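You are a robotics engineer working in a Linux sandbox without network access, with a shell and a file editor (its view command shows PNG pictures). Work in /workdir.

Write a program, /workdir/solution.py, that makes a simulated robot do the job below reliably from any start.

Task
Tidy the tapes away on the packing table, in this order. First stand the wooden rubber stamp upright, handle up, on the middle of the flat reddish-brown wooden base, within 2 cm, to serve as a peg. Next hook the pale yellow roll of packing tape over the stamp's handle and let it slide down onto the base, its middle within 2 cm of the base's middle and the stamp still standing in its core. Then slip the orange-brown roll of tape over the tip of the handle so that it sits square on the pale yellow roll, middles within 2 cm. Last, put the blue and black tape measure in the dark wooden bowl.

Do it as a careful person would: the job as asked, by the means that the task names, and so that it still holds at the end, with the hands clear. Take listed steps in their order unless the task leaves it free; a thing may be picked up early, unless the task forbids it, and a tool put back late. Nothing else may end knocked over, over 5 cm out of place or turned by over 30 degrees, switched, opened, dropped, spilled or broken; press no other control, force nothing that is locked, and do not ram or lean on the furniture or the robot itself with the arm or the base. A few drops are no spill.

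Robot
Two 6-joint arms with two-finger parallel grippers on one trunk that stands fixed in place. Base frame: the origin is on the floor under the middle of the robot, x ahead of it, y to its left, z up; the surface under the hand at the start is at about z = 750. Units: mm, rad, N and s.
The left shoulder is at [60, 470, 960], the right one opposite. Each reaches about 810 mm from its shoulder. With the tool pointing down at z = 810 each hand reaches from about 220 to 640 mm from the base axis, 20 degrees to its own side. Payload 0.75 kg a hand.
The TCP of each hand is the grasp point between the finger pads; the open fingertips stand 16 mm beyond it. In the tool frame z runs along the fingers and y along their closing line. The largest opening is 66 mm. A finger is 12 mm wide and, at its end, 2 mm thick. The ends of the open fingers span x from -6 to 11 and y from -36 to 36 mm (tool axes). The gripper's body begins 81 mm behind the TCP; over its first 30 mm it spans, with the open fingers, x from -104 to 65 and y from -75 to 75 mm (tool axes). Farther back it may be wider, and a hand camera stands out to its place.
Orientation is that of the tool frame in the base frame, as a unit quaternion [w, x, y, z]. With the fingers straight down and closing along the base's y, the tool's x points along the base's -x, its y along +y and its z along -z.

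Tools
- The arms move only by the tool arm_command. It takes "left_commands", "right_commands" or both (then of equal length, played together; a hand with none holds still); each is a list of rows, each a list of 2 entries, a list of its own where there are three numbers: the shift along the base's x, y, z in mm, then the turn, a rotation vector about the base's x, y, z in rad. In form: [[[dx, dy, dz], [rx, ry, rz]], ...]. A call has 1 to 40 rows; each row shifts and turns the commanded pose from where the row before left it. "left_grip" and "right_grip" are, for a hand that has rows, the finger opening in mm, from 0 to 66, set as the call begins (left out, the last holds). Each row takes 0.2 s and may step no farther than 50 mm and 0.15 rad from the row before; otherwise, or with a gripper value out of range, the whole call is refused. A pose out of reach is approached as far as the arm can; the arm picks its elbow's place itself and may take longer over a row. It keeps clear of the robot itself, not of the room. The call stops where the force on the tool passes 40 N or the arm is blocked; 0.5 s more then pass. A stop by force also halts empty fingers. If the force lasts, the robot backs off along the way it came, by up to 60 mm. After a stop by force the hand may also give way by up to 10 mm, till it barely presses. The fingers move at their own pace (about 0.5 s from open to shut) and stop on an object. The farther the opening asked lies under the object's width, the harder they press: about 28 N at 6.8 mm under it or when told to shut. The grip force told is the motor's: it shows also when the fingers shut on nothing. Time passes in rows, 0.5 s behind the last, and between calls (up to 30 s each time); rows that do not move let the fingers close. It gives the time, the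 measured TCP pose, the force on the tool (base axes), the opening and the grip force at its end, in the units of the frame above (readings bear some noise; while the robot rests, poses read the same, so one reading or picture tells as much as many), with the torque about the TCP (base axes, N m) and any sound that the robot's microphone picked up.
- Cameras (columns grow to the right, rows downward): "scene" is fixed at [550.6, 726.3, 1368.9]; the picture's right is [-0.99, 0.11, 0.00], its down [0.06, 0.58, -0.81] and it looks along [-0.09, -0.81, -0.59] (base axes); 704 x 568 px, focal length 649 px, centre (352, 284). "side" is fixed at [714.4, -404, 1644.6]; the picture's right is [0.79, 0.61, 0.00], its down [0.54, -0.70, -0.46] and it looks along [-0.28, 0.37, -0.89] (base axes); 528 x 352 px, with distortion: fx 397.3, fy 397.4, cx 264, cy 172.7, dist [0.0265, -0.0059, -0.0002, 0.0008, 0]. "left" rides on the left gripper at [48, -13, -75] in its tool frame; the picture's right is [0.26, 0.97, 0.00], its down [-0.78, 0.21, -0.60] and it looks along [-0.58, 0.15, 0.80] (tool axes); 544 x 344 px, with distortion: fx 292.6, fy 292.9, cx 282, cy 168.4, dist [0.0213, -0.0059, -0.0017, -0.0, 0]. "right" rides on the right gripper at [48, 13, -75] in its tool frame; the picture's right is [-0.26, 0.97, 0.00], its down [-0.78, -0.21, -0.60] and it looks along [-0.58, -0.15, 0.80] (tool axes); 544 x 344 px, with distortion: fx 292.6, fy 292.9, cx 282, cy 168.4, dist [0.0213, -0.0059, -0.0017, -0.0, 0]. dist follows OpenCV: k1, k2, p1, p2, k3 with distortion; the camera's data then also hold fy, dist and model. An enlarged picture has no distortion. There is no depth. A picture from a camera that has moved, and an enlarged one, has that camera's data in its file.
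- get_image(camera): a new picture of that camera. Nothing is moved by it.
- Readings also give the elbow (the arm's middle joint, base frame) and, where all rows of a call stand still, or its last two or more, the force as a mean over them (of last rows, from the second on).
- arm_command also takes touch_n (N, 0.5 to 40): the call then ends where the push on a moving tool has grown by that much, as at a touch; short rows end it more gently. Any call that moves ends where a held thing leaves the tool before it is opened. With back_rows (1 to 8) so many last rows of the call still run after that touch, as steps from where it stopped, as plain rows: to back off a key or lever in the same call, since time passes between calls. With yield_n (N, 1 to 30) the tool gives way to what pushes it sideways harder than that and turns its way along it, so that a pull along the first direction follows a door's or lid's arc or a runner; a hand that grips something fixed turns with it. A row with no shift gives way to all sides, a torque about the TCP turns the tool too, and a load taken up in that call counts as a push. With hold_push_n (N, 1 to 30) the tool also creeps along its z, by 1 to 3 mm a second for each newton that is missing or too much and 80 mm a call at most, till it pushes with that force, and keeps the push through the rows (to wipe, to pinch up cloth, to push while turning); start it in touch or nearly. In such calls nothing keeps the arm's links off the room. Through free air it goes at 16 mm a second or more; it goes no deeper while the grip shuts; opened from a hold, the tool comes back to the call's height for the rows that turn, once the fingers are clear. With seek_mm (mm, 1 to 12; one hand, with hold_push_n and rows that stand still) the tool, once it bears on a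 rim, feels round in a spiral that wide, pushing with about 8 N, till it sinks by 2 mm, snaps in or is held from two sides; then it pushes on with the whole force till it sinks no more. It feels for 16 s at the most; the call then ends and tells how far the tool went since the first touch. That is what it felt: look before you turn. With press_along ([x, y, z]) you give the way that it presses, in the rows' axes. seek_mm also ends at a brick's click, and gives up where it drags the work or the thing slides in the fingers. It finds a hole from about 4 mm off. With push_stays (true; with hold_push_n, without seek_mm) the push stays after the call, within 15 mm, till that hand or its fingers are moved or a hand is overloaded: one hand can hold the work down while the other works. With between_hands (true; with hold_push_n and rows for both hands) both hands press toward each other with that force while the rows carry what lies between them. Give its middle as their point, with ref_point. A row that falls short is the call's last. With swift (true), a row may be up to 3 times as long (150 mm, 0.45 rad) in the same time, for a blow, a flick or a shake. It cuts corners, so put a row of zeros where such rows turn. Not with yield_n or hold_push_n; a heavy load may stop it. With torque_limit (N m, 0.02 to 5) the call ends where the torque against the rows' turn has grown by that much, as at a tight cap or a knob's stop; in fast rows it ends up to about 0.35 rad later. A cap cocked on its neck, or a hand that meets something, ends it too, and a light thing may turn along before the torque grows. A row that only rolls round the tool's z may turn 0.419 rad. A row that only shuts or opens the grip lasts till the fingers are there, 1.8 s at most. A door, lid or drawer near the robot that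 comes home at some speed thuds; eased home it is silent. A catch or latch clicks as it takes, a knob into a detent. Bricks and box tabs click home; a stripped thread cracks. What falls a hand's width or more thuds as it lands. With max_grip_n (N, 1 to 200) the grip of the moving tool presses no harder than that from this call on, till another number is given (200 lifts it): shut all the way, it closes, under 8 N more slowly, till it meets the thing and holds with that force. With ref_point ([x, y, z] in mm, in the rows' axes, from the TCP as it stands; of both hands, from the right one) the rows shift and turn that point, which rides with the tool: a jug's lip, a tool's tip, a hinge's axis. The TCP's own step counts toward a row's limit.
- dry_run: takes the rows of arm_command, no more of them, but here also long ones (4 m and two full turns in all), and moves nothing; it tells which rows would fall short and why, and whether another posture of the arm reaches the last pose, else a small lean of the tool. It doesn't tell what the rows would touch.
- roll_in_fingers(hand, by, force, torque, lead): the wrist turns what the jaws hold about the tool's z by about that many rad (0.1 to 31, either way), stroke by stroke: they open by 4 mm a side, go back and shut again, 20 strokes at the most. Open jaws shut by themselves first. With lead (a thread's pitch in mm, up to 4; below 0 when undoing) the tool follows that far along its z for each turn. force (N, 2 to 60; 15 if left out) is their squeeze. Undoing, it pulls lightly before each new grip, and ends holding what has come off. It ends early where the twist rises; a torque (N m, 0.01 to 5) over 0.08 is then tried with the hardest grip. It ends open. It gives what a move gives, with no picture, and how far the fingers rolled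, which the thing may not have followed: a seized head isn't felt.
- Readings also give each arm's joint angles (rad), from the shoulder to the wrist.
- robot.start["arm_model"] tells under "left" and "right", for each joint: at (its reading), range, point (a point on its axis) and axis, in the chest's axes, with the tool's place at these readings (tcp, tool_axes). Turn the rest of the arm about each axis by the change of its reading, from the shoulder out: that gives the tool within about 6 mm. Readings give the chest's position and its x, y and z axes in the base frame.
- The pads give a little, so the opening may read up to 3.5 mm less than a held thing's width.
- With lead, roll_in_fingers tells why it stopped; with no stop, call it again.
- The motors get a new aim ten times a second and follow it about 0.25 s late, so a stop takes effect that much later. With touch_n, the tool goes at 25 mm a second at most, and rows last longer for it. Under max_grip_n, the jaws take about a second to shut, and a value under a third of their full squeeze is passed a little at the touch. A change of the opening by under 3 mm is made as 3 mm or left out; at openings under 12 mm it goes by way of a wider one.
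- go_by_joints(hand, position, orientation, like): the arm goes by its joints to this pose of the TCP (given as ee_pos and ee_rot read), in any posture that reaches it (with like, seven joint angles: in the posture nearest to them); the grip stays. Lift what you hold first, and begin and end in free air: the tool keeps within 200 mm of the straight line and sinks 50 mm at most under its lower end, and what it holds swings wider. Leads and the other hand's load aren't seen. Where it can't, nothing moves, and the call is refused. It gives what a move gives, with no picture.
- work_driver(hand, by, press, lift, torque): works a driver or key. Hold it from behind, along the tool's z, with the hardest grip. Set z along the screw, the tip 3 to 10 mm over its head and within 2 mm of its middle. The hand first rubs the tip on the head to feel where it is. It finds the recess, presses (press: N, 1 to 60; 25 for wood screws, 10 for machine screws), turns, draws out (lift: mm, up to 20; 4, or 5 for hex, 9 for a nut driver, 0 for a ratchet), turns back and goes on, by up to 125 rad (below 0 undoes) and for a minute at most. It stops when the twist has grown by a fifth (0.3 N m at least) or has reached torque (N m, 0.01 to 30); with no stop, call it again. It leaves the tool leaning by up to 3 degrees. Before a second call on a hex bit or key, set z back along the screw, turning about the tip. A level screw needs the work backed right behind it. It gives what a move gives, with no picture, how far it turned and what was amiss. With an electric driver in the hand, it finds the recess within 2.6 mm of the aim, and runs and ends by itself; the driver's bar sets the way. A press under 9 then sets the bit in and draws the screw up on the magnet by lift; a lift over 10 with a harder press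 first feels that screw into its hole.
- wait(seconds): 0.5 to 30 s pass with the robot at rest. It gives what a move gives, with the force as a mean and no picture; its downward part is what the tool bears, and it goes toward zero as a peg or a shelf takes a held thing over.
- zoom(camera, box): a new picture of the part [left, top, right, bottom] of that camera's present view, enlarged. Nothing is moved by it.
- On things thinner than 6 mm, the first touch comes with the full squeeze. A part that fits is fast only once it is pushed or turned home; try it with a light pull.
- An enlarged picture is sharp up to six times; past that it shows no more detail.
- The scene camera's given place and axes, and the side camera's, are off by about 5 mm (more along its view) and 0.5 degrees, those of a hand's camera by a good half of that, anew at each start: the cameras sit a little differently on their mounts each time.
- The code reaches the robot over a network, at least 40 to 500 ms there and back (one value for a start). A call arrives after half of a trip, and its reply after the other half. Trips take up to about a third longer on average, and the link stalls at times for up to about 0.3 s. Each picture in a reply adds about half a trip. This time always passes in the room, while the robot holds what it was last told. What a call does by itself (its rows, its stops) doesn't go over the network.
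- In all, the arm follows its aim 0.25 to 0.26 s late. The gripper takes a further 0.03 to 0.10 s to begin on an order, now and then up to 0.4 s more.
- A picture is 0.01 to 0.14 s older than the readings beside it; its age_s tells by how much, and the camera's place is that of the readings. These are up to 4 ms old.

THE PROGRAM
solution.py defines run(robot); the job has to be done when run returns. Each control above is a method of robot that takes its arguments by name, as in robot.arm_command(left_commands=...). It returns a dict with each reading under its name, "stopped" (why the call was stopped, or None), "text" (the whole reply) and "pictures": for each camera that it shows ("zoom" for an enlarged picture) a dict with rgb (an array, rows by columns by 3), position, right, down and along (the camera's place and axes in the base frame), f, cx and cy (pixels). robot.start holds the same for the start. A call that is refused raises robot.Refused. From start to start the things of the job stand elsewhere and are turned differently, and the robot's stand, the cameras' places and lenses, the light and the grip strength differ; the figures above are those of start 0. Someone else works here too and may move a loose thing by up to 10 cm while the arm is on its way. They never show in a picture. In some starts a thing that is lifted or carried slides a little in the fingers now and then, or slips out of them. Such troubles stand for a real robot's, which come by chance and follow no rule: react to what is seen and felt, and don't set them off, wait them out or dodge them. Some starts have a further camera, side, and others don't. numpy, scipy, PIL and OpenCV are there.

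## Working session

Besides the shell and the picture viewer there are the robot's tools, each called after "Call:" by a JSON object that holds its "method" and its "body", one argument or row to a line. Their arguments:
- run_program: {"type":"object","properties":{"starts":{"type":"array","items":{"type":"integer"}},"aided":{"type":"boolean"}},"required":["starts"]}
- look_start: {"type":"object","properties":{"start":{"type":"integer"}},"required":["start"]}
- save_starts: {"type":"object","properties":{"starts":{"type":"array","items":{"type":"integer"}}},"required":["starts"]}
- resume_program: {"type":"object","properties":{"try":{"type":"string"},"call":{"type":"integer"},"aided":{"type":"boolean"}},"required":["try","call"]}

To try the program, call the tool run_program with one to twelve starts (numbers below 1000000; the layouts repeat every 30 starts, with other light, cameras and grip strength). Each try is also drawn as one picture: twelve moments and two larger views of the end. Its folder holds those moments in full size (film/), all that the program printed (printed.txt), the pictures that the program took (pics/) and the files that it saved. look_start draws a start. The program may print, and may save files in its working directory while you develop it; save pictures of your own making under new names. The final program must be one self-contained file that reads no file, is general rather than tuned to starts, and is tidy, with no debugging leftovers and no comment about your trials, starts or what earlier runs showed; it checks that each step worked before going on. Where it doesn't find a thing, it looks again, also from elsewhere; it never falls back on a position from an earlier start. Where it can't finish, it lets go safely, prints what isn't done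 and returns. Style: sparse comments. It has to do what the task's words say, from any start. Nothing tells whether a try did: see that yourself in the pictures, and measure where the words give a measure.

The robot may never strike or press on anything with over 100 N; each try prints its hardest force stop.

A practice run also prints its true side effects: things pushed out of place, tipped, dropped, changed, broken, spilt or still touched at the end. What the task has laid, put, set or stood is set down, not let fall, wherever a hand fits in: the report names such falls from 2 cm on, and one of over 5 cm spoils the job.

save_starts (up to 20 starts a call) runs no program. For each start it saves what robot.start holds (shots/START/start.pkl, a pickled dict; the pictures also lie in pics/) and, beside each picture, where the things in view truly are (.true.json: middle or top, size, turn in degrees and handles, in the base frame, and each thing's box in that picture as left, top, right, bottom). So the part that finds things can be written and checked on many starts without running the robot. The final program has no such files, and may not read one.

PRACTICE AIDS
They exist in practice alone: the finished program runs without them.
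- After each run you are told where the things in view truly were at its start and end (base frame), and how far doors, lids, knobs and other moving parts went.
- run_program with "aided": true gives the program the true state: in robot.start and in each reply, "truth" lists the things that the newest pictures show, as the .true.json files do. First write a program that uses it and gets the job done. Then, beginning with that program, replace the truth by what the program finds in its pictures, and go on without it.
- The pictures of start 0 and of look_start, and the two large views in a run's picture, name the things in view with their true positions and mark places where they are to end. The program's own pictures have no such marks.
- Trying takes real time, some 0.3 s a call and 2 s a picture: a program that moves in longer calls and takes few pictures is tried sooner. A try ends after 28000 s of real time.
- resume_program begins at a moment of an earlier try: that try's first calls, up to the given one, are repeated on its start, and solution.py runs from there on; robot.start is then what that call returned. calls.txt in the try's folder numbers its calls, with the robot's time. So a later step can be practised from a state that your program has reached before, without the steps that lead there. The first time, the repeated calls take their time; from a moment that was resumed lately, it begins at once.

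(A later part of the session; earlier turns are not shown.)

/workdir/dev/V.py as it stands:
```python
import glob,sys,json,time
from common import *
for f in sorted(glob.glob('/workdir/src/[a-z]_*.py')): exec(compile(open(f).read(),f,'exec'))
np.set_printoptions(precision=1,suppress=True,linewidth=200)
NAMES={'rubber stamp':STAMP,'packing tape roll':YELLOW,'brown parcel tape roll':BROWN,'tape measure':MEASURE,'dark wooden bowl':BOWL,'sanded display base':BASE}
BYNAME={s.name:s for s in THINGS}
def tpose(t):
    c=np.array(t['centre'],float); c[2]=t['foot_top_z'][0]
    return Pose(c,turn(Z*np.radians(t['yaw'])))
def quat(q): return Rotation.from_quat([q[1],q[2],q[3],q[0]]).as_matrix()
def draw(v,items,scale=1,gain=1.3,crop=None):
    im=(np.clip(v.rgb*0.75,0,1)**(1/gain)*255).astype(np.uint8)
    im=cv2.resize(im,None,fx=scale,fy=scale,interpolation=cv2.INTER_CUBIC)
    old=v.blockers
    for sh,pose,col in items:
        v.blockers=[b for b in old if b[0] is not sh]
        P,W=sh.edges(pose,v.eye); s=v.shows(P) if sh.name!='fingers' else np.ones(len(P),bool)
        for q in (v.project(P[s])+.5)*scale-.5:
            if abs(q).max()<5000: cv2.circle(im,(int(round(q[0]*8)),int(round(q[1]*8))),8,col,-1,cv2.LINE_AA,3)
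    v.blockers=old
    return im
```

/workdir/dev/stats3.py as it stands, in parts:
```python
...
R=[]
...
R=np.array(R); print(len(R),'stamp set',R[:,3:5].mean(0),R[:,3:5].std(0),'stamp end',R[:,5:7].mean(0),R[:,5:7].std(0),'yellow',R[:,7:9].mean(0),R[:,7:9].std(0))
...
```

```bash
cd /workdir; cat src/f_scene.py; sed -n 1,192p src/b_models.py
```

```text
# ---------------------------------------------------------------- keeping track of the things

# What each thing is to rest on, and how far above that one's foot.
SEATS = {STAMP: (BASE, 20), YELLOW: (STAMP, 0), BROWN: (YELLOW, 48), MEASURE: (BOWL, 13)}
REGION = np.array([[200, -620], [780, 620]])
LIKELY, SURE, CLEAR = 0.48, 0.62, 0.75


def levelled(shape, pose, axis, height, eye):
    """The fitted pose with this axis made vertical, moved along the sight line till it rests at this height."""
    middle = pose(shape.middle)
    ray = middle - eye
    pose = pose.turned(swing(axis, np.sign(axis[2]) * Z), middle)
    return pose.shifted(ray * (height - shape.extent(pose)[0]) / ray[2])


class Scene(dict):
    """The poses of the things whose place is known. `slack` tells how far off each may be;
    those that are not `askew` rest level at a known height and so serve as a spirit level."""

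    def __init__(self, robot):
        super().__init__()
        self.robot, self.slack, self.askew, self.last_seen = robot, {}, set(), {}
        self.arms = [Arm(robot, side, self.last_seen) for side in ('left', 'right')]

    def __missing__(self, shape):
        raise Trouble(f'the {shape.name} has been lost from sight')

    def put(self, shape, pose, slack, askew=False):
        self[shape], self.slack[shape], self.last_seen[shape] = pose, slack, pose.p
        self.askew = self.askew | {shape} if askew else self.askew - {shape}

    def others(self, but=None):
        return [(shape, pose) for shape, pose in self.items() if shape is not but]

    def blockers(self, shape):
        return [(*thing, 1.0) for thing in self.others(shape) + [(arm.bulk(), Pose()) for arm in self.arms]]

    def hunt(self, view, shape, region, depth, tilt, least):
        """Search the region for the thing, standing or else fallen. Note where it is and tell how likely."""
        def cost(seen):
            strayed = apart(seen.pose.p, self.last_seen.get(shape, seen.pose.p))
            return np.clip((strayed - 130) / 2000, 0, 0.1) - seen.score

        support, height = SEATS.get(shape, (None, 0))
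        places = [(TABLE, *region)]
        if support in self:
            seat = self[support].p
            places.append((seat[2] + height, seat - 40, seat + 40))
        options = [(0, None, None)]
        for height, low, high in places:
            for seen in search(view, shape, standing(shape, height), low, high, [50, 50, depth, tilt, tilt, 0.3]):
                if upright(seen.pose, 0.05 + 2 * tilt) and abs(seen.pose.p[2] - height) < 3 * depth:
                    pose = levelled(shape, seen.pose, seen.pose.up, height, view.eye)
                    options.append((cost(seen) - 0.05 * (height > TABLE), pose, False))
        if shape in TUMBLES and cheapest(options)[0] > -SURE:
            for height in TABLE, TABLE + 20:
                stances = standing(shape, height) + tumbled(shape, height)
                for seen in search(view, shape, stances, *region, [50, 50, 4 + depth, 0.15, 0.15, 0.3], keep=16):
                    gap, across = shape.extent(seen.pose)[0] - TABLE, seen.pose.R[:, 1]
                    if shape is MEASURE and abs(across[2]) > 0.95 and -20 < gap < 9:
                        options.append((cost(seen), levelled(shape, seen.pose, across, TABLE, view.eye), False))
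                    elif -12 < gap < 75:
                        options.append((cost(seen) + 0.08, seen.pose, True))
        score, pose, askew = cheapest(options)
        if -score <= max(least, LIKELY):
            return 0
        self.put(shape, pose, 12 if askew else 6, askew)
        return -score

    def survey(self, shapes, pictures=None):
        """Look for these things with the fixed cameras; tell whether all were seen."""
        scores = dict.fromkeys(shapes, 0)
        for name in 'scene', 'side':
            doubtful = [shape for shape in shapes if scores[shape] < CLEAR]
            if doubtful and name in self.robot.start['pictures']:
                view = View((pictures or self.robot.get_image(camera=name)['pictures'])[name])
                for shape in doubtful:
                    view.blockers = self.blockers(shape)
                    scores[shape] = self.hunt(view, shape, REGION, 1, 0.005, scores[shape]) or scores[shape]
        return all(scores.values())

    def unconfirmed(self):
        """The things that the scene camera should see, but does not, where they are thought to be."""
        view, missing = View(self.robot.get_image(camera='scene')['pictures']['scene']), []
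        for shape, pose in self.items():
            view.blockers = self.blockers(shape)
            if shape is not STAMP and view.share(shape, pose) > 0.25:
                middle = pose(shape.middle)
                options = search(view, shape, [pose], middle - 12, middle + 12, [6, 6, 2, 0.03, 0.03, 0.1], 4)
                if max([seen.match for seen in options], default=0) < LIKELY:
                    missing.append(shape)
        return missing

    def look(self, arm, *wanted):
        """Take a picture with the hand and correct by it the hand's pose, its load's and the things' near by."""
        arm.adopt(self.robot.get_image(camera=arm.side)['pictures'][arm.side])
        if arm.load:
            arm.inspect_load(self.others())
        near = {shape: self.recognise(arm, shape) for shape, pose in self.items()
                if shape in wanted or apart(pose.p, arm.hand.p) < 220 and self.share(arm, shape) > 0.3}
        sure = {shape: seen for shape, seen in near.items() if seen.match > SURE}
        self.reconcile(arm, sure)
        found = {shape: self.recognise(arm, shape) for shape in sure}
        for shape in wanted:
            match = near[shape].match if shape in near else 0
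            if match > (CLEAR if shape in self.askew else SURE):
                continue
            centre, span = (self[shape].p, 140) if shape in self else (arm.hand.p, 300)
            region = np.clip([centre[:2] - span, centre[:2] + span], *REGION)
            depth, tilt = 2 * np.sqrt(np.diag(arm.doubt)[2:4])
            view = arm.aimed(arm.hand, self.others(shape))
            if self.hunt(view, shape, region, 1 + depth, tilt, match) or match > LIKELY:
                found[shape] = self.recognise(arm, shape)
        self.reconcile(arm, found)
        return found

    def share(self, arm, shape):
        return arm.aimed(arm.hand, self.others(shape)).share(shape, self[shape])

    def doubt(self, shape, slack, askew):
        if askew:
            return np.diag(np.square([slack + 2] * 3 + [0.1 + slack / 100] * 3))
        yaw = 0.03 if shape is BASE and slack < 20 else 0.3
        return np.diag(np.square([slack, slack, 1, shape.tilt_doubt, shape.tilt_doubt, yaw]))

    def lever(self, arm, shape):
        """How a shift and a turn of the hand carry over to the thing as it is seen."""
        lever = np.eye(6)
        lever[:3, 3:] = np.cross(self[shape](shape.middle) - arm.hand.p, np.eye(3))
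        return lever

    def recognise(self, arm, shape):
        """The best sighting of the thing about where the hand's camera should see it."""
        def merit(seen):
            differs = twist(pose, seen.pose, shape.middle)
            surprise = differs @ np.linalg.solve(doubt + seen.doubt, differs)
            return seen.in_view * (seen.match - 0.45) - 0.05 * np.log1p(surprise / 4)

        view, pose, lever = arm.aimed(arm.hand, self.others(shape)), self[shape], self.lever(arm, shape)
        doubt = lever @ arm.doubt @ lever.T + self.doubt(shape, self.slack[shape], shape in self.askew)
        spread = np.sqrt(np.diag(doubt))
        loose = np.r_[30, 30, 2 * spread[2:5], 0.2]
        middle, span = pose(shape.middle), 8 + 3 * spread[:2].max()
        options = [fit(view, shape, pose, loose)] + search(view, shape, [pose], middle - span, middle + span, loose, 4)
        # A fit may stick on grain or shadow, so the best ones are shaken and fitted again.
        ray, shaken = middle - view.eye, []
        for _ in range(3):
            fresh = [seen for seen in options if all(np.linalg.norm(seen.pose.p - p) > 4 for p in shaken)]
            if fresh and max(options, key=merit).match < 0.92:
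                best = max(fresh, key=merit).pose
                shaken.append(best.p)
                options += [fit(view, shape, best.shifted(way * shift), loose, (3, 3, 2, 1.3, 1, 1), expected=pose)
                            for shift in (4 * X, 4 * Y, 1.2 * spread[2] * ray / ray[2]) for way in (1, -1)]
        return max(options, key=merit)

    def reconcile(self, arm, found):
        """Share out what the sightings differ by between the hand's pose and the things' own."""
        knowledge, pull, terms = np.linalg.inv(arm.doubt), np.zeros(6), {}
        for shape, seen in found.items():
            differs, lever = twist(self[shape], seen.pose, shape.middle), self.lever(arm, shape)
            noise = seen.doubt + np.diag(np.square([0.7] * 3 + [0.006] * 3))
            askew = shape in self.askew
            for slack, askew in (self.slack[shape], askew), (100, askew), (100, True):
                own = self.doubt(shape, slack, askew)
                if differs @ np.linalg.solve(own + noise + lever @ arm.doubt @ lever.T, differs) < 25:
                    break
            weight = np.linalg.inv(own + noise)
            knowledge, pull = knowledge + lever.T @ weight @ lever, pull + lever.T @ weight @ differs
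            terms[shape] = differs, lever, own @ weight, askew
        error = np.linalg.solve(knowledge, pull)
        arm.correct(-error, np.linalg.inv(knowledge))
        for shape, (differs, lever, gain, askew) in terms.items():
            change = gain @ (differs - lever @ error) * (1 if askew else [1, 1, 0, 0, 0, 1])
            pose = self[shape].turned(turn(change[3:]), self[shape](shape.middle)).shifted(change[:3])
            self.put(shape, pose, 1.5, askew)

# ---------------------------------------------------------------- shapes of the things

def ring(r, z, n=48):
    a = np.arange(n) * 2 * np.pi / n
    return np.c_[r * np.cos(a), r * np.sin(a), np.full(n, z)]


def lathe(profile, n=48):
    return np.vstack([ring(r, z, n) for r, z in profile])


def rectangle(x, y, z):
    return np.array([[x, y, z], [-x, y, z], [-x, -y, z], [x, -y, z]], float)


def disc(r, y, z, n=32):
    return ring(r, y, n)[:, [0, 2, 1]] + z * Z


def along_loop(corners, step):
    """Evenly spaced points of a closed polygon, and its direction at each."""
    sides = np.roll(corners, -1, 0) - corners
    lengths = np.linalg.norm(sides, axis=1)
    ends = np.cumsum(lengths)
    s = np.arange(step / 2, ends[-1], step)
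    i = np.searchsorted(ends, s)
    ways = unit(sides[i])
    return corners[i] + ways * (s - ends[i] + lengths[i])[:, None], ways


class Solid:
    """The convex hull of some corners, rounded off by a radius, less a convex hollow."""

    def __init__(self, corners, rounding=0.0, hollow=None):
        self.corners, self.rounding = np.array(corners, float), rounding
        self.planes = np.unique(ConvexHull(self.corners).equations.round(3), axis=0)
        self.hollow = None if hollow is None else Solid(hollow)

    def distance(self, points):
        outside = (points @ self.planes[:, :3].T + self.planes[:, 3]).max(-1) - self.rounding
        return np.maximum(outside, -self.hollow.distance(points)) if self.hollow else outside

    def crossing(self, points, eye, grown):
        """Where the sight lines from the points enter and leave the hull, in mm."""
        rate = unit(eye - points) @ self.planes[:, :3].T
        rate[np.abs(rate) < 1e-6] = 1e-6
        at = (grown - points @ self.planes[:, :3].T - self.planes[:, 3]) / rate
        return np.where(rate < 0, at, 0).max(1).clip(0), np.where(rate > 0, at, 1e6).min(1)

    def hides(self, points, eye, margin):
        near, far = self.crossing(points, eye, 0.6 * self.rounding + margin)
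        hidden = np.minimum(far, np.linalg.norm(eye - points, axis=1)) > near
        if self.hollow:
            enter, leave = self.hollow.crossing(points, eye, -margin)
            hidden &= (enter > near) | (leave < far)
        return hidden

    def silhouette(self, eye, step):
        middle = self.corners.mean(0)
        rays = (self.corners - eye) @ swing(Z, unit(middle - eye))
        image = rays[:, :2] / rays[:, 2:].clip(1)
        hull = cv2.convexHull(np.float32(1000 * image), returnPoints=False)[:, 0]
        points, ways = along_loop(self.corners[hull], step)
        out = unit(np.cross(ways, points - eye))
        out *= np.sign(np.sum(out * (points - middle), 1))[:, None]
        return points + self.rounding * out, ways


class Shape:
    """Solids, lines that show on them, and spots of known colour. The origin is mid-foot."""

    def __init__(self, name, solids, lines=(), spots=(), yaw_period=0, tilt_doubt=0.05, step=4.0):
        self.name, self.solids, self.step = name, solids, step
        self.spots = {colour: (points, self.outward(points)) for colour, points in dict(spots).items()}
        self.yaw_period, self.tilt_doubt = yaw_period, tilt_doubt
        self.lines = [along_loop(line, step) for line in lines]
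        self.corners = np.vstack([s.corners + s.rounding * unit(s.corners - s.corners.mean(0)) for s in solids])
        self.middle = self.extent(Pose())[1] / 2 * Z

    def extent(self, pose):
        """The heights of its lowest and its highest point."""
        heights = np.concatenate([pose(s.corners)[:, 2] + way * s.rounding for s in self.solids for way in (-1, 1)])
        return heights.min(), heights.max()

    def distance(self, pose, points):
        return np.min([s.distance(pose.inv()(points)) for s in self.solids], axis=0)

    def outward(self, points):
        return unit(np.stack([self.distance(Pose(-a), points) - self.distance(Pose(a), points) for a in (X, Y, Z)], 1))

    def hides(self, pose, points, eye, margin):
        back = pose.inv()
        points, eye = back(points), back(eye)
        return np.any([s.hides(points, eye, margin) for s in self.solids], axis=0)

    def edges(self, pose, eye):
        local_eye = pose.inv()(eye)
        parts = [s.silhouette(local_eye, self.step) for s in self.solids] + self.lines
        points = pose(np.vstack([p for p, _ in parts]))
        ways = np.vstack([w for _, w in parts]) @ pose.R.T
        seen = ~self.hides(pose, points, eye, -0.3)
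        return points[seen], ways[seen]


def roll_shape(name, colour):
    body = Solid(lathe([(49.4, 0), (49.4, 47.7)]), hollow=lathe([(38.3, -50), (38.3, 100)]))
    lines = [ring(49.3, 47.7), ring(40, 47.7), ring(38.3, 47.7), ring(38.3, 0)]
    spots = {colour: np.vstack([ring(44.5, 48, 24), ring(49.4, 32, 14), ring(49.4, 16, 14), ring(44.5, -0.3, 24)]),
             'print': ring(38, 34, 16)}
    return Shape(name, [body], lines, spots, tilt_doubt=0.008)


def stamp_shape():
    head = [(7.2, 36), (12.3, 50), (15.4, 58.5), (15.8, 63), (14.8, 68), (11.5, 72.5), (6.2, 76), (0.5, 78)]
    solids = [Solid(np.vstack([rectangle(28.4, 12.4, 5.9), rectangle(28.4, 12.4, 14.7)]), rounding=2.5),
              Solid(lathe([(8.9, 18), (7.2, 36)], 16)), Solid(lathe(head, 32))]
    spots = {'beech': np.vstack([ring(14.5, 69, 8), ring(8, 75, 6), ring(13, 52, 6),
                                 rectangle(25, 8, 17.5), rectangle(17, 8, 17.5), rectangle(15, 15.2, 10)])}
    return Shape('stamp', solids, [], spots, np.pi, tilt_doubt=0.012, step=3.0)


def base_shape():
    body = Solid(np.vstack([rectangle(41, 58.5, 1.5), rectangle(41, 58.5, 18.2)]), rounding=1.5)
    grid = np.array([[x, y, 20] for x in np.linspace(-35, 35, 5) for y in np.linspace(-52, 52, 6)])
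    return Shape('base', [body], [rectangle(42.1, 59.6, 19.3)], {'teak': grid}, np.pi, step=5.0)


def measure_shape():
    arch = [(32.5 * np.cos(a) - 0.2, 32.5 + 31.3 * np.sin(a)) for a in np.radians(np.arange(0, 181, 15))]
    outline = arch + [(-33.5, 2.2), (34, 2.2)]
    body = Solid([[x, y, z] for x, z in outline for y in (-13.5, 13.5)], rounding=2.0)
    faces = [disc(26.3, y, 34.3) - 2.2 * X for y in (-15.8, 15.8)]
    slant = Pose([-0.7, 0, 33], turn(0.68 * Y))
    button = Solid(slant(lathe([(10.3, 35.5), (8, 38.2)], 16) * [1, 0.8, 1]))
    blue = [np.delete(disc(22, y, 34.3, 12), [3, 9], 0) - 2.2 * X for y in (-17, 17)] + [slant(ring(5.5, 38.5, 6))]
    black = [disc(34, y, 32.3, 16)[[0, 1, 3, 4, 5, 6, 7, 8]] for y in (-9, 9)]
    spots = {'blue': np.vstack(blue), 'black': np.vstack(black)}
    return Shape('tape measure', [body, button], faces, spots, 2 * np.pi, step=3.0)


def bowl_shape():
    body = Solid(lathe([(29, 0), (43.5, 13), (52, 29), (55.5, 43), (57.5, 55)]), hollow=BOWL_ROOM.corners)
    spots = {'dark wood': np.vstack([ring(55.5, 56.5, 16), ring(50, 43, 16), ring(43, 24, 12)])}
    return Shape('bowl', [body], [ring(57.4, 55.3), ring(24.2, 7.2)], spots, tilt_doubt=0.03, step=5.0)


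def finger_corners(sections, opening):
    return [np.array([[x, side * (y + opening / 2), z] for z, xs, ys in sections for x in xs for y in ys])
            for side in (-1, 1)]


def finger_shape(sections, opening):
    return Shape('fingers', [Solid(corners) for corners in finger_corners(sections, opening)], step=1.5)


# Sections of a finger in the tool frame: z, its span in x, and its span outward from the pad.
FINGER = [(15.8, (-1.2, 8.6), (0, 2)), (-25, (-16, 16.7), (4.1, 20.2)),
          (-48, (-26, 26), (5, 29)), (-78, (-26, 26), (5, 29))]
BOWL_ROOM = Solid(lathe([(26, 6), (39, 15), (47, 29), (51, 43), (53.5, 57), (54, 110)]))
STAMP, BASE, MEASURE, BOWL = stamp_shape(), base_shape(), measure_shape(), bowl_shape()
YELLOW, BROWN = roll_shape('yellow roll', 'yellow'), roll_shape('brown roll', 'orange')
THINGS = [BASE, BOWL, STAMP, YELLOW, BROWN, MEASURE]
ROLLS = YELLOW, BROWN
# How a thing may come to rest after a fall, as turns from upright.
TUMBLES = {STAMP: [0.55 * X, 1.56 * X, 1.89 * Y],
           MEASURE: [0.4 * X, -0.4 * X, 1.57 * X, -1.57 * X, 1.57 * Y, -1.57 * Y],
           YELLOW: [0.25 * X, 0.55 * X, 1.57 * X], BROWN: [0.25 * X, 0.55 * X, 1.57 * X]}
YAWS = np.radians(np.arange(0, 360, 15))


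def resting(shape, R, point):
    """The pose, so turned, in which the thing's middle is over the point and its lowest part as high."""
    pose = Pose(R=R)
    return pose.shifted(point - flat(pose(shape.middle)) - shape.extent(pose)[0] * Z)


def in_bowl(shape, R, aside):
    """The lowest pose, so turned, this far from the middle of a bowl that stands at the origin."""
    corners = shape.corners @ R.T
    (x, y), _ = cv2.minEnclosingCircle(np.float32(corners[:, :2]))
    shifts = (aside + [-x, -y, z - corners[:, 2].min()] for z in range(60))
    return Pose(min(shifts, key=lambda shift: max(BOWL_ROOM.distance(corners + shift).max(), 0)), R)


def standing(shape, height):
    return [Pose(height * Z, turn(yaw * Z)) for yaw in YAWS if yaw < shape.yaw_period or yaw == 0]


def tumbled(shape, height):
    return [resting(shape, turn(yaw * Z) @ turn(tumble), height * Z)
            for tumble in TUMBLES.get(shape, []) for yaw in YAWS]
```

```bash
cd /workdir/dev; cat t25.py; cat stats3.py; OMP_NUM_THREADS=1 timeout 500 python t25.py
```

```text
from J import *
for s in range(30):
    T=json.load(open(glob.glob('/workdir/shots/%d/pics/*scene.true.json'%s)[0])); T=T if isinstance(T,list) else T.get('things',T)
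    W={NAMES[t['name']]:tpose(t) for t in T if t['name'] in NAMES and 'centre' in t}
    if len(W)<6: print(s,'incomplete'); continue
    j=mkjob(W); sc=j.scene; out=[]
    for sh in SEATS:
        S=j.seats(sh,sc[sh]); c,a,g=best_grasp(j.arms,sh,sc[sh],S,sc.others(sh))
        if not g: out.append('%s NONE'%sh.name[:2]); sc.put(sh,S[0][1],1.5); continue
        c2,seat=best_seat(a,g.hand.inv(),g.width,S,sc.others(sh))
        R=lambda h: np.linalg.norm(h.p-200*h.up-a.shoulder)/606
        h1,h2=sc[sh]@g.hand,seat@g.hand
        out.append('%s%s %4.1f+%4.1f l%2.0f r%.2f/%.2f'%(sh.name[:2],a.side[0].upper(),c-c2,c2,np.degrees(angle(h1.up,-Z)),R(h1),max(R(h2),R(h2.shifted(70*Z)))))
        sc.put(sh,seat,1.5)
    print('%2d'%s,W[BASE].p[:2].astype(int),' | '.join(out),flush=True)
import sys,glob,re,pickle,numpy as np
np.set_printoptions(precision=1,suppress=True,linewidth=200)
R=[]
for run in sys.argv[1:]:
  for d in sorted(glob.glob('/workdir/runs/%s_start*'%run)):
    L=[r for r in pickle.load(open(d+'/log.pkl','rb'))]
    C=lambda r,n: np.array(r['truth'][n]['centre'][:2])
    try:
        y=[i for i,r in enumerate(L) if r['load'] and r['load'][0]=='yellow roll']
        side=L[y[-1]]['side']; b=C(L[-1],'base'); o=b-[60,-470 if side=='right' else 470]; reach=np.linalg.norm(o); o/=reach; M=np.array([o,[-o[1],o[0]]])
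        lean=np.degrees(np.arccos(-L[y[-1]]['load'][1][1][:,2]@L[y[-1]]['hand'][1][:,2]))
        R.append(np.r_[int(d.split('start')[-1]),reach,lean,M@(C(L[y[0]],'stamp')-b),M@(C(L[-1],'stamp')-b),M@(C(L[-1],'yellow roll')-b),'stamp' in L[y[-1]]['found']])
    except Exception as e: print(d,e)
R=np.array(R); print(len(R),'stamp set',R[:,3:5].mean(0),R[:,3:5].std(0),'stamp end',R[:,5:7].mean(0),R[:,5:7].std(0),'yellow',R[:,7:9].mean(0),R[:,7:9].std(0))
for nm,m in (('seen',R[:,9]>0),('blind',R[:,9]==0),('reach>600',R[:,1]>600),('reach<560',R[:,1]<560)): print(nm,m.sum(),R[m,3:9].mean(0),R[m,3:9].std(0))
print(R[np.argsort(-np.linalg.norm(R[:,7:9],axis=1))[:6]])
 0 [428 -77] stR  0.5+ 0.0 l20 r0.75/0.82 | yeR  0.1+ 2.0 l10 r0.69/0.84 | brL  0.7+ 0.4 l34 r0.83/0.92 | taL  1.8+ 4.9 l46 r0.74/0.96
 1 [407 -30] stR  0.2+ 0.1 l10 r0.60/0.90 | yeR  0.1+ 2.0 l10 r0.66/0.87 | brL  0.3+ 0.2 l20 r0.74/0.91 | taL  0.2+ 0.8 l27 r0.71/0.89
 2 [332  77] stR  0.7+ 0.0 l27 r0.53/0.89 | yeR  0.3+ 2.7 l20 r0.70/0.90 | brL  0.1+ 0.0 l 0 r0.58/0.83 | taL  2.4+ 0.5 l20 r0.60/0.91
 3 [365  40] stR  0.4+ 0.1 l20 r0.53/0.90 | yeR  0.0+ 2.3 l10 r0.77/0.91 | brL  0.0+ 0.0 l 0 r0.67/0.88 | taL  0.0+ 0.1 l10 r0.53/0.74
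 4 [429 -21] stR  0.4+ 0.0 l20 r0.54/0.88 | yeR  0.1+ 2.0 l10 r0.70/0.89 | brL  0.5+ 0.0 l27 r0.86/0.88 | taL  0.0+ 0.4 l10 r0.75/0.87
 5 [473 -58] stR  0.3+ 0.0 l20 r0.61/0.88 | yeR  0.1+ 2.1 l10 r0.72/0.90 | brR  0.8+ 0.2 l34 r0.89/0.88 | taL  0.1+ 0.2 l10 r0.54/0.83
 6 [394 -91] stR  0.1+ 0.0 l10 r0.75/0.82 | yeR  0.1+ 2.0 l10 r0.76/0.80 | brL  0.7+ 0.2 l34 r0.84/0.91 | taL  1.2+ 0.7 l34 r0.88/0.92
 7 [473  24] stR  0.7+ 0.2 l34 r0.86/0.91 | yeR  0.3+ 4.5 l20 r0.69/0.95 | brL  0.3+ 0.2 l20 r0.72/0.91 | taL  0.7+ 0.2 l27 r0.67/0.89
8 incomplete
 9 [422 -95] stR  0.0+ 0.1 l 0 r0.70/0.90 | yeR  0.2+ 2.0 l10 r0.64/0.83 | brR  0.0+ 0.0 l10 r0.87/0.85 | taL  0.0+ 0.0 l 0 r0.59/0.78
10 [411  -6] stR  0.3+ 0.0 l20 r0.68/0.88 | yeR  0.1+ 2.0 l10 r0.72/0.89 | brL  0.3+ 0.0 l20 r0.75/0.88 | taL  0.2+ 0.4 l20 r0.53/0.86
11 [425 -20] stR  0.3+ 0.0 l20 r0.68/0.88 | yeR  0.1+ 2.0 l10 r0.76/0.89 | brL  0.2+ 0.3 l20 r0.81/0.91 | taL  0.9+ 0.5 l10 r0.69/0.86
12 [436 -34] stR  0.4+ 0.0 l20 r0.60/0.87 | yeR  0.1+ 2.0 l10 r0.75/0.89 | brL  0.5+ 0.2 l27 r0.88/0.91 | taL  0.1+ 0.0 l 0 r0.59/0.79
13 [389  -8] stR  0.4+ 0.0 l20 r0.52/0.86 | yeR  0.1+ 2.0 l10 r0.77/0.88 | brL  0.3+ 0.0 l20 r0.73/0.88 | taL  0.1+ 0.5 l10 r0.47/0.82
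14 [389 -95] stR  0.0+ 0.0 l 0 r0.63/0.86 | yeR  0.1+ 2.0 l10 r0.71/0.79 | brR  0.8+ 0.2 l27 r0.92/0.81 | taL  0.1+ 0.7 l20 r0.76/0.87
15 [308 -82] stR  0.0+ 0.0 l 0 r0.59/0.80 | yeR  0.1+ 2.0 l10 r0.69/0.76 | brL  0.3+ 0.2 l20 r0.75/0.90 | taL  0.2+ 0.4 l20 r0.61/0.88
16 [464 -45] stR  0.4+ 0.0 l20 r0.60/0.89 | yeR  0.1+ 2.1 l10 r0.73/0.90 | brL  0.7+ 0.2 l34 r0.83/0.91 | taL  0.1+ 0.7 l20 r0.85/0.86
17 [422   3] stR  0.3+ 0.1 l20 r0.71/0.90 | yeR  0.1+ 2.3 l10 r0.70/0.91 | brL  0.2+ 0.0 l20 r0.82/0.88 | taL  0.0+ 0.5 l10 r0.68/0.85
18 [379  44] stR  0.5+ 0.1 l27 r0.75/0.88 | yeR  0.1+ 2.7 l10 r0.70/0.93 | brL  0.0+ 0.0 l 0 r0.74/0.88 | taL  0.6+ 0.4 l20 r0.55/0.88
19 incomplete
20 incomplete
21 [351  56] stR  0.3+ 0.2 l20 r0.66/0.91 | yeR  0.1+ 2.5 l10 r0.72/0.92 | brL  0.0+ 0.0 l 0 r0.70/0.88 | taL  0.3+ 0.3 l10 r0.46/0.84
22 [480  62] stR  1.0+ 0.8 l40 r0.80/0.92 | yeR  1.3+ 3.8 l46 r0.83/0.89 | brL  0.3+ 0.0 l20 r0.73/0.88 | taL  0.1+ 0.7 l20 r0.76/0.89
23 [357   2] stR  0.1+ 0.1 l10 r0.63/0.90 | yeR  0.1+ 2.0 l10 r0.72/0.88 | brL  0.0+ 0.1 l 0 r0.70/0.89 | taL  0.1+ 0.5 l20 r0.76/0.87
24 [466 -19] stR  0.6+ 0.1 l27 r0.67/0.89 | yeR  0.1+ 2.8 l10 r0.76/0.93 | brL  0.5+ 0.3 l27 r0.81/0.92 | taL  1.8+ 1.7 l40 r0.54/0.94
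25 [415 -94] stR  0.1+ 0.0 l 0 r0.51/0.89 | yeR  0.1+ 2.0 l10 r0.71/0.85 | brL  1.0+ 0.4 l40 r0.90/0.90 | taL  0.1+ 0.5 l20 r0.78/0.87
26 [338  28] stR  0.4+ 0.0 l20 r0.52/0.86 | yeR  0.0+ 2.0 l10 r0.78/0.88 | brL  0.0+ 0.0 l 0 r0.77/0.88 | taL  0.5+ 0.4 l20 r0.68/0.87
27 [425 -53] stR  0.2+ 0.0 l20 r0.80/0.84 | yeR  0.1+ 2.0 l10 r0.69/0.87 | brR  0.3+ 0.1 l27 r0.88/0.86 | taL  1.1+ 0.4 l20 r0.71/0.87
28 [ 334 -104] stR  0.3+ 0.0 l 0 r0.44/0.80 | yeR  0.2+ 2.0 l10 r0.66/0.76 | brR  0.1+ 0.0 l10 r0.88/0.75 | taL  0.1+ 0.3 l10 r0.50/0.89
29 [412 -12] stR  0.4+ 0.0 l20 r0.50/0.87 | yeR  0.2+ 2.0 l10 r0.64/0.89 | brL  0.4+ 0.1 l20 r0.67/0.89 | taL  1.5+ 1.5 l34 r0.54/0.94
```

```bash
cd /workdir/dev; OMP_NUM_THREADS=1 timeout 500 python stats3.py 021 022 027 028; cat lg.sh; cat x_debug.py
```

```text
44 stamp set [-0.2 -0.4] [1.6 1.4] stamp end [ 2.5 -0.5] [2.7 2.6] yellow [ 4.3 -1.3] [3.1 3.4]
seen 40 [-0.3 -0.5  2.  -0.8  3.8 -1.6] [1.6 1.2 2.3 2.3 2.4 3.3]
blind 4 [0.8 1.  7.1 3.2 9.2 1.8] [1.4 2.3 2.5 2.2 4.5 2.4]
reach>600 10 [-0.2  0.   3.1  1.5  4.7  0.4] [2.  1.8 3.8 2.7 4.9 3.2]
reach<560 12 [-0.5 -0.   1.4  1.   3.6  0.6] [1.4 0.8 2.3 1.7 2.  2. ]
[[457.  643.9  44.5  -1.5  -1.3  10.8   1.2  15.6   0.    0. ]
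 [157.  643.9  41.1   1.4  -0.1   7.4   3.6  10.9   2.6   0. ]
 [455.  583.4  10.7   1.4  -2.8   4.2  -5.7   7.1  -7.1   1. ]
 [406.  586.4  13.1   0.    1.4   3.4  -5.    6.9  -7.2   1. ]
 [214.  581.2   9.8   3.4  -1.    6.9  -2.1   9.9  -1.    1. ]
 [223.  567.2  10.8  -1.5  -4.8   2.7  -5.5   5.2  -7.3   1. ]]
#!/bin/bash
# lg.sh run start from to [-v pattern]
awk -v a=${3:-0} -v b=${4:-9999} '$1+0>=a && $1+0<=b' /workdir/runs/$1_start$2/log.txt | sed -e 's/  */ /g' -e 's/\[ /[/g' | cut -c1-190
import pickle as _pk, traceback as _tb, time as _time
_NAMES={'rubber stamp':'stamp','packing tape roll':'yellow roll','brown parcel tape roll':'brown roll','tape measure':'tape measure','dark wooden bowl':'bowl','sanded display base':'base'}
_SPY=None
class _Spy:
    def __init__(s,robot):
        s._r=robot; s.start=robot.start; s.Refused=robot.Refused; s.n=0; s.out=open('log.txt','w'); s.truth={}; s.pics=[]; s.last=robot.start; s.pic=None; s.held=None; s.notes=[]
        s._truth(robot.start)
    def say(s,*a): print('%03d'%s.n,*a,file=s.out,flush=True)
    def _truth(s,r):
        for t in r.get('truth') or []:
            if t['name'] in _NAMES and 'centre' in t:
                n=_NAMES[t['name']]; old=s.truth.get(n); s.truth[n]=t
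                if old and (np.linalg.norm(np.array(old['centre'])-t['centre'])>1.5 or abs(old['tilt']-t['tilt'])>1): s.say('TRUE',n[:5],[int(c) for c in t['centre']],'yaw',int(t['yaw']),'tilt',t['tilt'],'foot',int(t['foot_top_z'][0]))
    def __getattr__(s,name):
        f=getattr(s._r,name)
        def g(**k):
            r=f(**k); s.n+=1
            if 't' in r: s.last=r
            if name=='arm_command':
                side='left' if 'left_commands' in k else 'right'; rows=np.array(k[side+'_commands'])
                s.say('mv',side[0],len(rows),rows[:,0].sum(0).round(0).astype(int),'->',np.array(r[side+'_ee_pos']),'F',np.round(r[side+'_force']).astype(int),'w',r[side+'_grip_width'],r['stopped'] or '',*[l for l in r['text'].split('\n') if 'sound' in l or 'heard' in l or 'short' in l])
            if r.get('pictures'): s.pic=list(r['pictures'].values())[0]
            s._truth(r)
            return r
        return g
def _wrap(cls,name,after=None,before=None,quiet=False):
    f=getattr(cls,name)
    def g(self,*a,**k):
        spy=_SPY; r=None
        if not quiet: spy.say(name.upper(),*[getattr(x,'name',getattr(x,'side','')) for x in a if hasattr(x,'name') or hasattr(x,'side')])
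        pre=before(self,*a) if before else None
        try:
            r=f(self,*a,**k); return r
        except (Trouble,Stuck) as e:
            if not hasattr(e,'told'): spy.say('TROUBLE',e); e.told=1
            raise
        finally:
            if after: after(self,spy,r,pre,*a)
    setattr(cls,name,g)
def _tup(p): return (p.p.copy(),p.R.copy())
def _state(sc,arm=None,*wanted):
    d=dict(world={s.name:_tup(p) for s,p in sc.items()},slack={s.name:v for s,v in sc.slack.items()},askew=[s.name for s in sc.askew])
    if isinstance(arm,Arm): d.update(side=arm.side,reading=_tup(arm.reading),offset=arm.offset.copy(),tilt=arm.tilt.copy(),doubt=arm.doubt.copy(),mount=_tup(arm.mount),mount_score=arm.mount_score,width=arm.width,load=arm.load and arm.load.name,hold=arm.load and _tup(arm.hold),wanted=[s.name for s in wanted])
    return d
def _after_look(sc,spy,found,pre,arm,*a):
    found=found or {}
    txt=' '.join('%s%s %.2f/%.2f/%.2f'%(s.name[:5],'~' if s in sc.askew else '',g.outline,g.colour,g.in_view) for s,g in found.items())
    miss=' '.join('NO-'+s.name[:5] for s in a if s not in found)
    spy.say('#%d'%len(spy.pics),txt,miss,'| dtilt',np.degrees(arm.tilt-pre['tilt']),'doff',arm.offset-pre['offset'])
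    if arm.load:
        P=arm.hand@arm.hold; h=spy.held
        txt='load %s d %s tilt %.1f %.2f/%.2f/%.2f'%(arm.hold(arm.load.middle),arm.hold(arm.load.middle)-Pose(*pre['hold'])(arm.load.middle),np.degrees(angle(P.up,Z)),h.outline,h.colour,h.in_view)
        sup=SEATS[arm.load][0]
        if set(pile_under(arm.load))&set(found) and sup in sc and sup.name in spy.truth and arm.load.name in spy.truth:
            est=P(arm.load.middle)-sc[sup](sup.middle); tru=np.array(spy.truth[arm.load.name]['centre'])-spy.truth[sup.name]['centre']
            txt+=' REL dist %.0f err %s true tilt %d'%(apart(est,0*Z),(est-tru)@turn(bearing(arm.hand.R[:,1])*Z),spy.truth[arm.load.name]['tilt'])
        spy.say(txt)
    spy.pics.append(dict(n=spy.n,pic=spy.pic,pre=pre,side=arm.side,cam=_tup(arm.hand@arm.mount),hand=_tup(arm.hand),width=arm.width,world={s.name:_tup(p) for s,p in sc.items()},found=[s.name for s in found],load=(arm.load.name,_tup(arm.hand@arm.hold)) if arm.load else None,truth=dict(spy.truth)))
def _world(sc): return ['%s%s %s'%(s.name[:5],'~%.0f'%np.degrees(angle(p.up,Z)) if s in sc.askew else '',p(s.middle).round(0).astype(int)) for s,p in sc.items()]
def _after_survey(sc,spy,r,pre,*a):
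    spy.say('#%d world'%len(spy.pics),*_world(sc),'missing',[s.name for s in a[0] if s not in sc])
    pic=a[1]['scene'] if len(a)>1 else spy.pic
    spy.pics.append(dict(n=spy.n,pic=pic,pre=pre,side=None,cam=_tup(Camera(pic).pose),hand=_tup(Pose()),width=None,world={s.name:_tup(p) for s,p in sc.items()},found=[s.name for s in a[0] if s in sc],load=None,truth=dict(spy.truth)))
def _after_load(arm,spy,r,*a): spy.held=r
_wrap(Scene,'look',_after_look,_state,True); _wrap(Scene,'survey',_after_survey,_state,True); _wrap(Arm,'inspect_load',_after_load,None,True)
_wrap(Scene,'hunt',lambda sc,spy,r,pre,view,s,*a: spy.n and spy.say('hunt',s.name[:5],r,*[w for w in _world(sc) if w.startswith(s.name[:5])]),None,True)
_wrap(Job,'inspect',lambda job,spy,*a: spy.say('world',*_world(job.scene)))
for _n in ('pick','place','hook','recover','finish','stopovers'): _wrap(Job,_n)
_wrap(Job,'step',quiet=True); _wrap(Job,'find'); _wrap(Job,'withdraw')
_PATHS=[]
_between=Arm.between; _move=Arm.move
def _logged_move(arm,*hands,**k):
    a=arm.hand
    for b in hands:
        _PATHS.extend((_SPY.n+1,arm.side,_tup(p),arm.width) for p in arm.between(a,b)); a=b
    return _move(arm,*hands,**k)
Arm.move=_logged_move
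_run=run
def run(robot):
    global _SPY
    np.set_printoptions(precision=1,suppress=True,linewidth=200)
    _SPY=spy=_Spy(robot); t0=_time.process_time()
    try: _run(spy)
    except Exception: spy.say(_tb.format_exc()); print('CRASH',_tb.format_exc().strip().split('\n')[-1][-150:])
    spy.say('cpu %.0f'%(_time.process_time()-t0))
    _pk.dump(spy.pics,open('log.pkl','wb')); _pk.dump(_PATHS,open('paths.pkl','wb'))
```

```bash
cd /workdir/dev; cat >> stats3.py <<'E'
print('leaning'); print(R[(R[:,2]>17)|(R[:,9]==0)])
E
OMP_NUM_THREADS=1 timeout 500 python stats3.py 021 022 026 027 028 | sed -n '/leaning/,$p'; ./lg.sh 028 457 | sed -n '/PICK yellow/,/PICK brown/p' | head -70
```

```text
leaning
[[122.  610.9  19.6   0.4  -0.9   2.7   1.3   3.6   1.8   1. ]
 [127.  643.9  20.6  -0.1  -1.4   0.4  -3.6   0.8  -7.2   1. ]
 [142.  677.8  45.8   1.3   4.8   3.6   6.7   3.5   5.3   0. ]
 [157.  643.9  41.1   1.4  -0.1   7.4   3.6  10.9   2.6   0. ]
 [172.  677.8  46.8   2.2   0.5   6.6   1.4   7.   -0.8   0. ]
 [411.  601.1  20.1   1.4  -0.4   1.2   4.1   1.7   3.2   1. ]
 [457.  643.9  44.5  -1.5  -1.3  10.8   1.2  15.6   0.    0. ]]
028 PICK yellow roll
029 mv r 3 [0 0 0] -> [384.3 -34.5 909. ] F [9 11 -3] w 65.9 
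030 mv r 23 [80 -281 -31] -> [461.2 -312.4 895.1] F [-19 -1 2] w 65.9 
031 mv r 2 [-2 -1 -18] -> [462. -312.7 881.1] F [4 0 5] w 65.9 
032 #8 yello 0.82/0.98/0.85 | dtilt [-0.2 0.2 1.6] doff [-7.8 -3. -5. ]
033 mv r 3 [0 0 0] -> [461.5 -313.5 879. ] F [6 1 4] w 34.8 
034 mv r 9 [-68 117 -17] -> [392.7 -200.1 851.9] F [11 4 -3] w 34.8 
035 mv r 3 [-5 -1 -32] -> [389.8 -200.6 831.4] F [3 0 4] w 34.8 
036 #9 yello 0.90/0.90/0.27 | dtilt [0.1 0.2 -0.6] doff [-1.4 -2.6 0.2]
037 mv r 5 [6 5 -30] -> [391.4 -197.7 799.6] F [-12 -6 6] w 34.8 
038 mv r 3 [0 0 0] -> [391.8 -196.9 799.1] F [-10 -6 6] w 14.6 
038 TRUE yello [364, -232, 774] yaw 107 tilt 1 foot 750
039 mv r 5 [1 0 45] -> [392.4 -197.3 827.3] F [16 6 -10] w 14.6 
039 TRUE yello [365, -232, 802] yaw 107 tilt 1 foot 777
040 #10 | dtilt [0. 0. 0.] doff [0. 0. 0.]
040 load [17. 41.5 9.8] d [3.3 -2.4 -3.8] tilt 0.4 0.89/0.70/0.26
040 PLACE right stamp
041 mv r 8 [0 1 122] -> [395.1 -196.2 946.7] F [-2 0 -9] w 14.6 
041 TRUE yello [369, -229, 921] yaw 106 tilt 1 foot 896
042 mv r 38 [79 178 -17] -> [473.9 -19.1 940.4] F [-12 -22 -3] w 14.2 
042 TRUE yello [472, 29, 921] yaw -39 tilt 3 foot 895
043 mv r 2 [3 -2 7] -> [476.1 -17.8 928.1] F [13 23 -3] w 14.2 
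043 TRUE yello [475, 31, 911] yaw -40 tilt 3 foot 884
044 #11 | dtilt [0. 0. 0.] doff [0. 0. 0.]
044 load [15.8 41.1 13.3] d [-1.2 -0.3 3.5] tilt 2.5 0.88/0.77/0.27
045 mv r 2 [6 0 -25] -> [479.7 -19.4 922.6] F [-12 -18 0] w 14.0 
045 TRUE yello [478, 29, 906] yaw -41 tilt 1 foot 881
046 mv r 3 [1 -3 -38] -> [482.7 -22.1 889.8] F [2 5 5] w 14.0 
046 TRUE yello [481, 27, 873] yaw -40 tilt 1 foot 848
047 #12 | dtilt [0. 0. 0.] doff [0. 0. 0.]
047 load [16.6 41.3 12.4] d [0.8 0.1 -0.9] tilt 0.3 0.88/0.78/0.27
047 HOOK right
048 mv r 7 [15 -3 -34] -> [496.3 -27.2 852.4] F [-11 -12 3] w 14.0 
048 TRUE yello [492, 23, 840] yaw -40 tilt 14 foot 804
049 hunt stamp 0 stamp [475 25 809]
049 #13 NO-stamp | dtilt [0. 0. 0.] doff [0. 0. 0.]
049 load [17.1 41.2 11.8] d [0.5 -0. -0.6] tilt 14.3 0.86/0.78/0.27
050 mv r 2 [0 -3 -9] -> [497.9 -27.9 847.2] F [1 2 5] w 14.0 
050 TRUE yello [493, 22, 835] yaw -40 tilt 14 foot 799
051 mv r 5 [-2 2 -19] -> [497.4 -27.1 827.3] F [3 3 4] w 14.0 
051 TRUE yello [492, 23, 816] yaw -39 tilt 14 foot 780
052 mv r 16 [-16 8 -2] -> [483.8 -17.8 828.4] F [-1 -3 4] w 14.0 
052 TRUE stamp [472, 26, 809] yaw 152 tilt 0 foot 770
052 TRUE yello [481, 32, 812] yaw -39 tilt 2 foot 786
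053 mv r 4 [1 3 -11] -> [485.5 -15. 827.7] F [-8 -14 13] w 13.9 
053 TRUE stamp [475, 29, 809] yaw 151 tilt 1 foot 770
053 TRUE yello [483, 35, 812] yaw -39 tilt 4 foot 784
054 mv r 2 [3 1 13] -> [485.8 -14.8 827.8] F [0 0 5] w 13.9 
055 mv r 3 [0 0 0] -> [486. -15.2 828.2] F [-6 -12 1] w 22.9 
055 TRUE stamp [479, 33, 809] yaw 152 tilt 0 foot 770
055 TRUE yello [482, 36, 794] yaw -36 tilt 0 foot 770
056 mv r 8 [2 3 84] -> [486.5 -13.5 881.1] F [-1 -2 -8] w 22.9 
056 INSPECT yellow roll
057 mv r 3 [0 0 0] -> [486.6 -13.2 883.9] F [9 12 -6] w 66.0 
058 mv r 2 [0 -1 16] -> [486.6 -13.4 898.7] F [0 -1 -8] w 66.0 
059 mv r 9 [-131 41 -26] -> [357.4 28.3 898.6] F [-9 -23 -2] w 66.0 
060 #14 base 0.88/0.72/0.75 stamp 0.73/0.70/0.50 yello 0.71/0.96/0.66 | dtilt [0.4 -1.7 -0.8] doff [8.6 -0.7 5. ]
060 world base [474 22 760] bowl [590 193 778] brown [337 69 774] tape [345 235 784] stamp [476 30 809] yello [482 33 794]
060 PICK brown roll
```

```bash
cd /workdir/dev; cat J.py | head -80; cat replay.py | head -60; cat t31.py
```

```text
from V import *
class Fake:
    class Refused(Exception): pass
    start={'pictures':{}}
def mkarm(side,sc):
    a=Arm.__new__(Arm); a.side=side; a.shoulder=np.array([60,470 if side=='left' else -470,960.]); a.links=np.array([306,300,200.]); a.places=sc.last_seen
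    a.home=Pose(a.shoulder+[230,20*np.sign(a.shoulder[1]),90],DOWN); a.reading=a.home; a.offset=np.zeros(3); a.tilt=np.zeros(3); a.load=a.hold=None; a.width=66
    a.mount=Pose([48,-13 if side=='left' else 13,-75]); return a
def mkjob(world):
    j=Job.__new__(Job); j.scene=sc=Scene.__new__(Scene); sc.robot,sc.slack,sc.askew,sc.last_seen=Fake(),{},set(),{}
    for s,p in world.items(): sc.put(s,p,1.5,not upright(p,.05))
    j.arms=sc.arms=[mkarm(s,sc) for s in ('left','right')]; j.bare_spots=[p.p for s,p in world.items() if s in SEATS]; j.setbacks=0
    return j
def jobat(run,start,i):
    L=logof('/workdir/runs/%s_start%s/log.pkl'%(run,start)); r=L[i]
    j=mkjob({BYNAME[n]:Pose(*p) for n,p in r['world'].items()})
    j.bare_spots=[np.array(p[0]) for n,p in L[0]['world'].items() if BYNAME[n] in SEATS]
    a=j.arm=j.arms[r['side']=='right']; a.reading=Pose(*r['hand']); a.width=r['width']; a.mount=a.hand.inv()@Pose(*r['cam'])
    if r['load']: a.load=BYNAME[r['load'][0]]; a.hold=a.hand.inv()@Pose(*r['load'][1])
    return j
def parts(arm,hand,opening,things):
    ax=arm.joints(hand)[1]; pre="reach %.3f bend %.2f wring %.2f "%(np.linalg.norm(hand.p-200*hand.up-arm.shoulder)/606,angle(ax[3],hand.up),signed_angle(ax[1],ax[4],ax[3]))
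    return pre+'lean %.0f strain %.1f up %.1f tres %.1f crowd %.1f'%(np.degrees(angle(hand.up,-Z)),arm.strain(hand),arm.strain(hand.shifted(70*Z)),trespass(arm,hand),crowding(hand(hand_points(opening)),things))
# replay logged looks: replay.py run[:start[:idx,idx]] ... ; -v prints each; -d draws
from V import *
class Fake:
    def __init__(s,pic): s.pic=pic; s.start={'pictures':{}}
    def get_image(s,camera): return {'pictures':{camera:s.pic}}
def restore(r):
    q=r['pre']; rb=Fake(r['pic']); sc=Scene.__new__(Scene); sc.robot,sc.slack,sc.askew,sc.last_seen,sc.arms=rb,{},set(),{},[]
    for n,p in q['world'].items(): sc.put(BYNAME[n],Pose(*p),q['slack'][n],n in q['askew'])
    a=Arm.__new__(Arm); a.robot=rb; a.side=q['side']; a.shoulder=np.array([60,470 if a.side=='left' else -470,960.]); a.links=np.array([306,300,200.])
    a.reading=Pose(*q['reading']); a.offset=q['offset'].copy(); a.tilt=q['tilt'].copy(); a.doubt=q['doubt'].copy(); a.mount=Pose(*q['mount']); a.mount_score=q['mount_score']; a.width=q['width']
    a.load=BYNAME[q['load']] if q['load'] else None; a.hold=Pose(*q['hold']) if q['load'] else None
    return sc,a,[BYNAME[n] for n in q['wanted']]
if __name__=='__main__':
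    args=[a for a in sys.argv[1:] if a[0]!='-']; V='-v' in sys.argv; D='-d' in sys.argv
    rel={}; ims=[]; M=[]
    hunts=[]; h0=Scene.hunt
    def h(self,view,shape,*a):
        r=h0(self,view,shape,*a); hunts.append((shape.name[:5],r)); return r
    Scene.hunt=h
    for arg in args:
        run,*rest=arg.split(':')
        for d in sorted(glob.glob('/workdir/runs/%s_start%s'%(run,rest[0] if rest else '*'))):
            if not glob.glob(d+'/log.pkl'): continue
            L=logof(d+'/log.pkl')
            for i,r in enumerate(L):
                if not r['side'] or len(rest)>1 and str(i) not in rest[1].split(','): continue
                sc,a,w=restore(r); hunts.clear(); found=sc.look(a,*w); T=r['truth']
                txt='%s #%d '%(d.split('/')[-1],i)+' '.join('%s%s %.2f/%.2f/%.2f'%(s.name[:5],'~' if s in sc.askew else '',g.outline,g.colour,g.in_view) for s,g in found.items())
                M+=[(s.name,g.match) for s,g in found.items()]
                odd=bool(hunts)
                if hunts: txt+=' HUNT %s'%hunts
                for s in found:
                    if s.name in T and np.linalg.norm(sc[s](s.middle)-T[s.name]['centre'])>30: txt+=' WRONG '+s.name; odd=True
                if a.load:
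                    sup=SEATS[a.load][0]; P=a.hand@a.hold
                    if set(pile_under(a.load))&set(found) and sup in sc and sup.name in T and a.load.name in T:
                        est=P(a.load.middle)-sc[sup](sup.middle); e=(est-np.array(T[a.load.name]['centre'])+T[sup.name]['centre'])@turn(bearing(a.hand.R[:,1])*Z)
                        rel.setdefault((a.load.name[:5],'near' if apart(est,0*Z)<30 else 'far'),[]).append(np.r_[e,np.degrees(angle(P.up,Z))-T[a.load.name]['tilt']]); txt+=' REL %s'%e
                        odd|=np.linalg.norm(e)>8
                if V or odd: print(txt)
                if D:
                    v=a.view; items=[(s,p,(0,255,0) if s in found else (255,0,255)) for s,p in sc.items()]+([(a.load,a.hand@a.hold,(0,200,255))] if a.load else [])
                    a.aimed(a.hand,sc.others()); im=draw(v,items); cv2.putText(im,str(i),(4,22),0,.8,(255,0,0),2); ims.append(im)
    for k,v in sorted(rel.items()): v=np.array(v); print(k,len(v),'mean',v.mean(0),'sd',v.std(0))
    if not V:
        for s in THINGS: print(s.name,np.round(np.percentile([m for n,m in M if n==s.name] or [0],[0,10,50]),2).tolist(),end='; ')
    if D: n=len(ims); cols=1 if n==1 else 2 if n<=4 else 3; montage(ims,cols,'/workdir/dev/a.png',min(1.4,1500/(cols*544)))
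from replay import *
ims=[]
for arg in sys.argv[1:]:
    run,st,i=arg.split(':'); L=logof('/workdir/runs/%s_start%s/log.pkl'%(run,st)); r=L[int(i)]
    sc,a,w=restore(r); a.view=View(r['pic']); pre=a.hold; s=a.inspect_load(sc.others()); old=Pose(*r['hand']).inv()@Pose(*r['load'][1])
    nx=L[int(i)+1]; nxt=Pose(*nx['hand']).inv()@Pose(*nx['load'][1]) if nx['load'] else old
    so=Sighting(a.view,a.load,a.hand@old,np.eye(6)); m=a.load.middle
    print(arg,'pre',pre(m),'old',old(m),'%.2f/%.2f'%(so.outline,so.colour),'new',a.hold(m),'%.2f/%.2f'%(s.outline,s.colour),'next',nxt(m),'tilts',[round(np.degrees(angle((a.hand@h).up,Z))) for h in (old,a.hold)],'true',r['truth'][a.load.name]['tilt'])
    ims.append(draw(a.view,[(a.load,a.hand@old,(0,200,255)),(a.load,a.hand@a.hold,(0,255,0))]))
montage(ims,3 if len(ims)>4 else 2,'/workdir/dev/a.png',0.92 if len(ims)>4 else 1.3)
```

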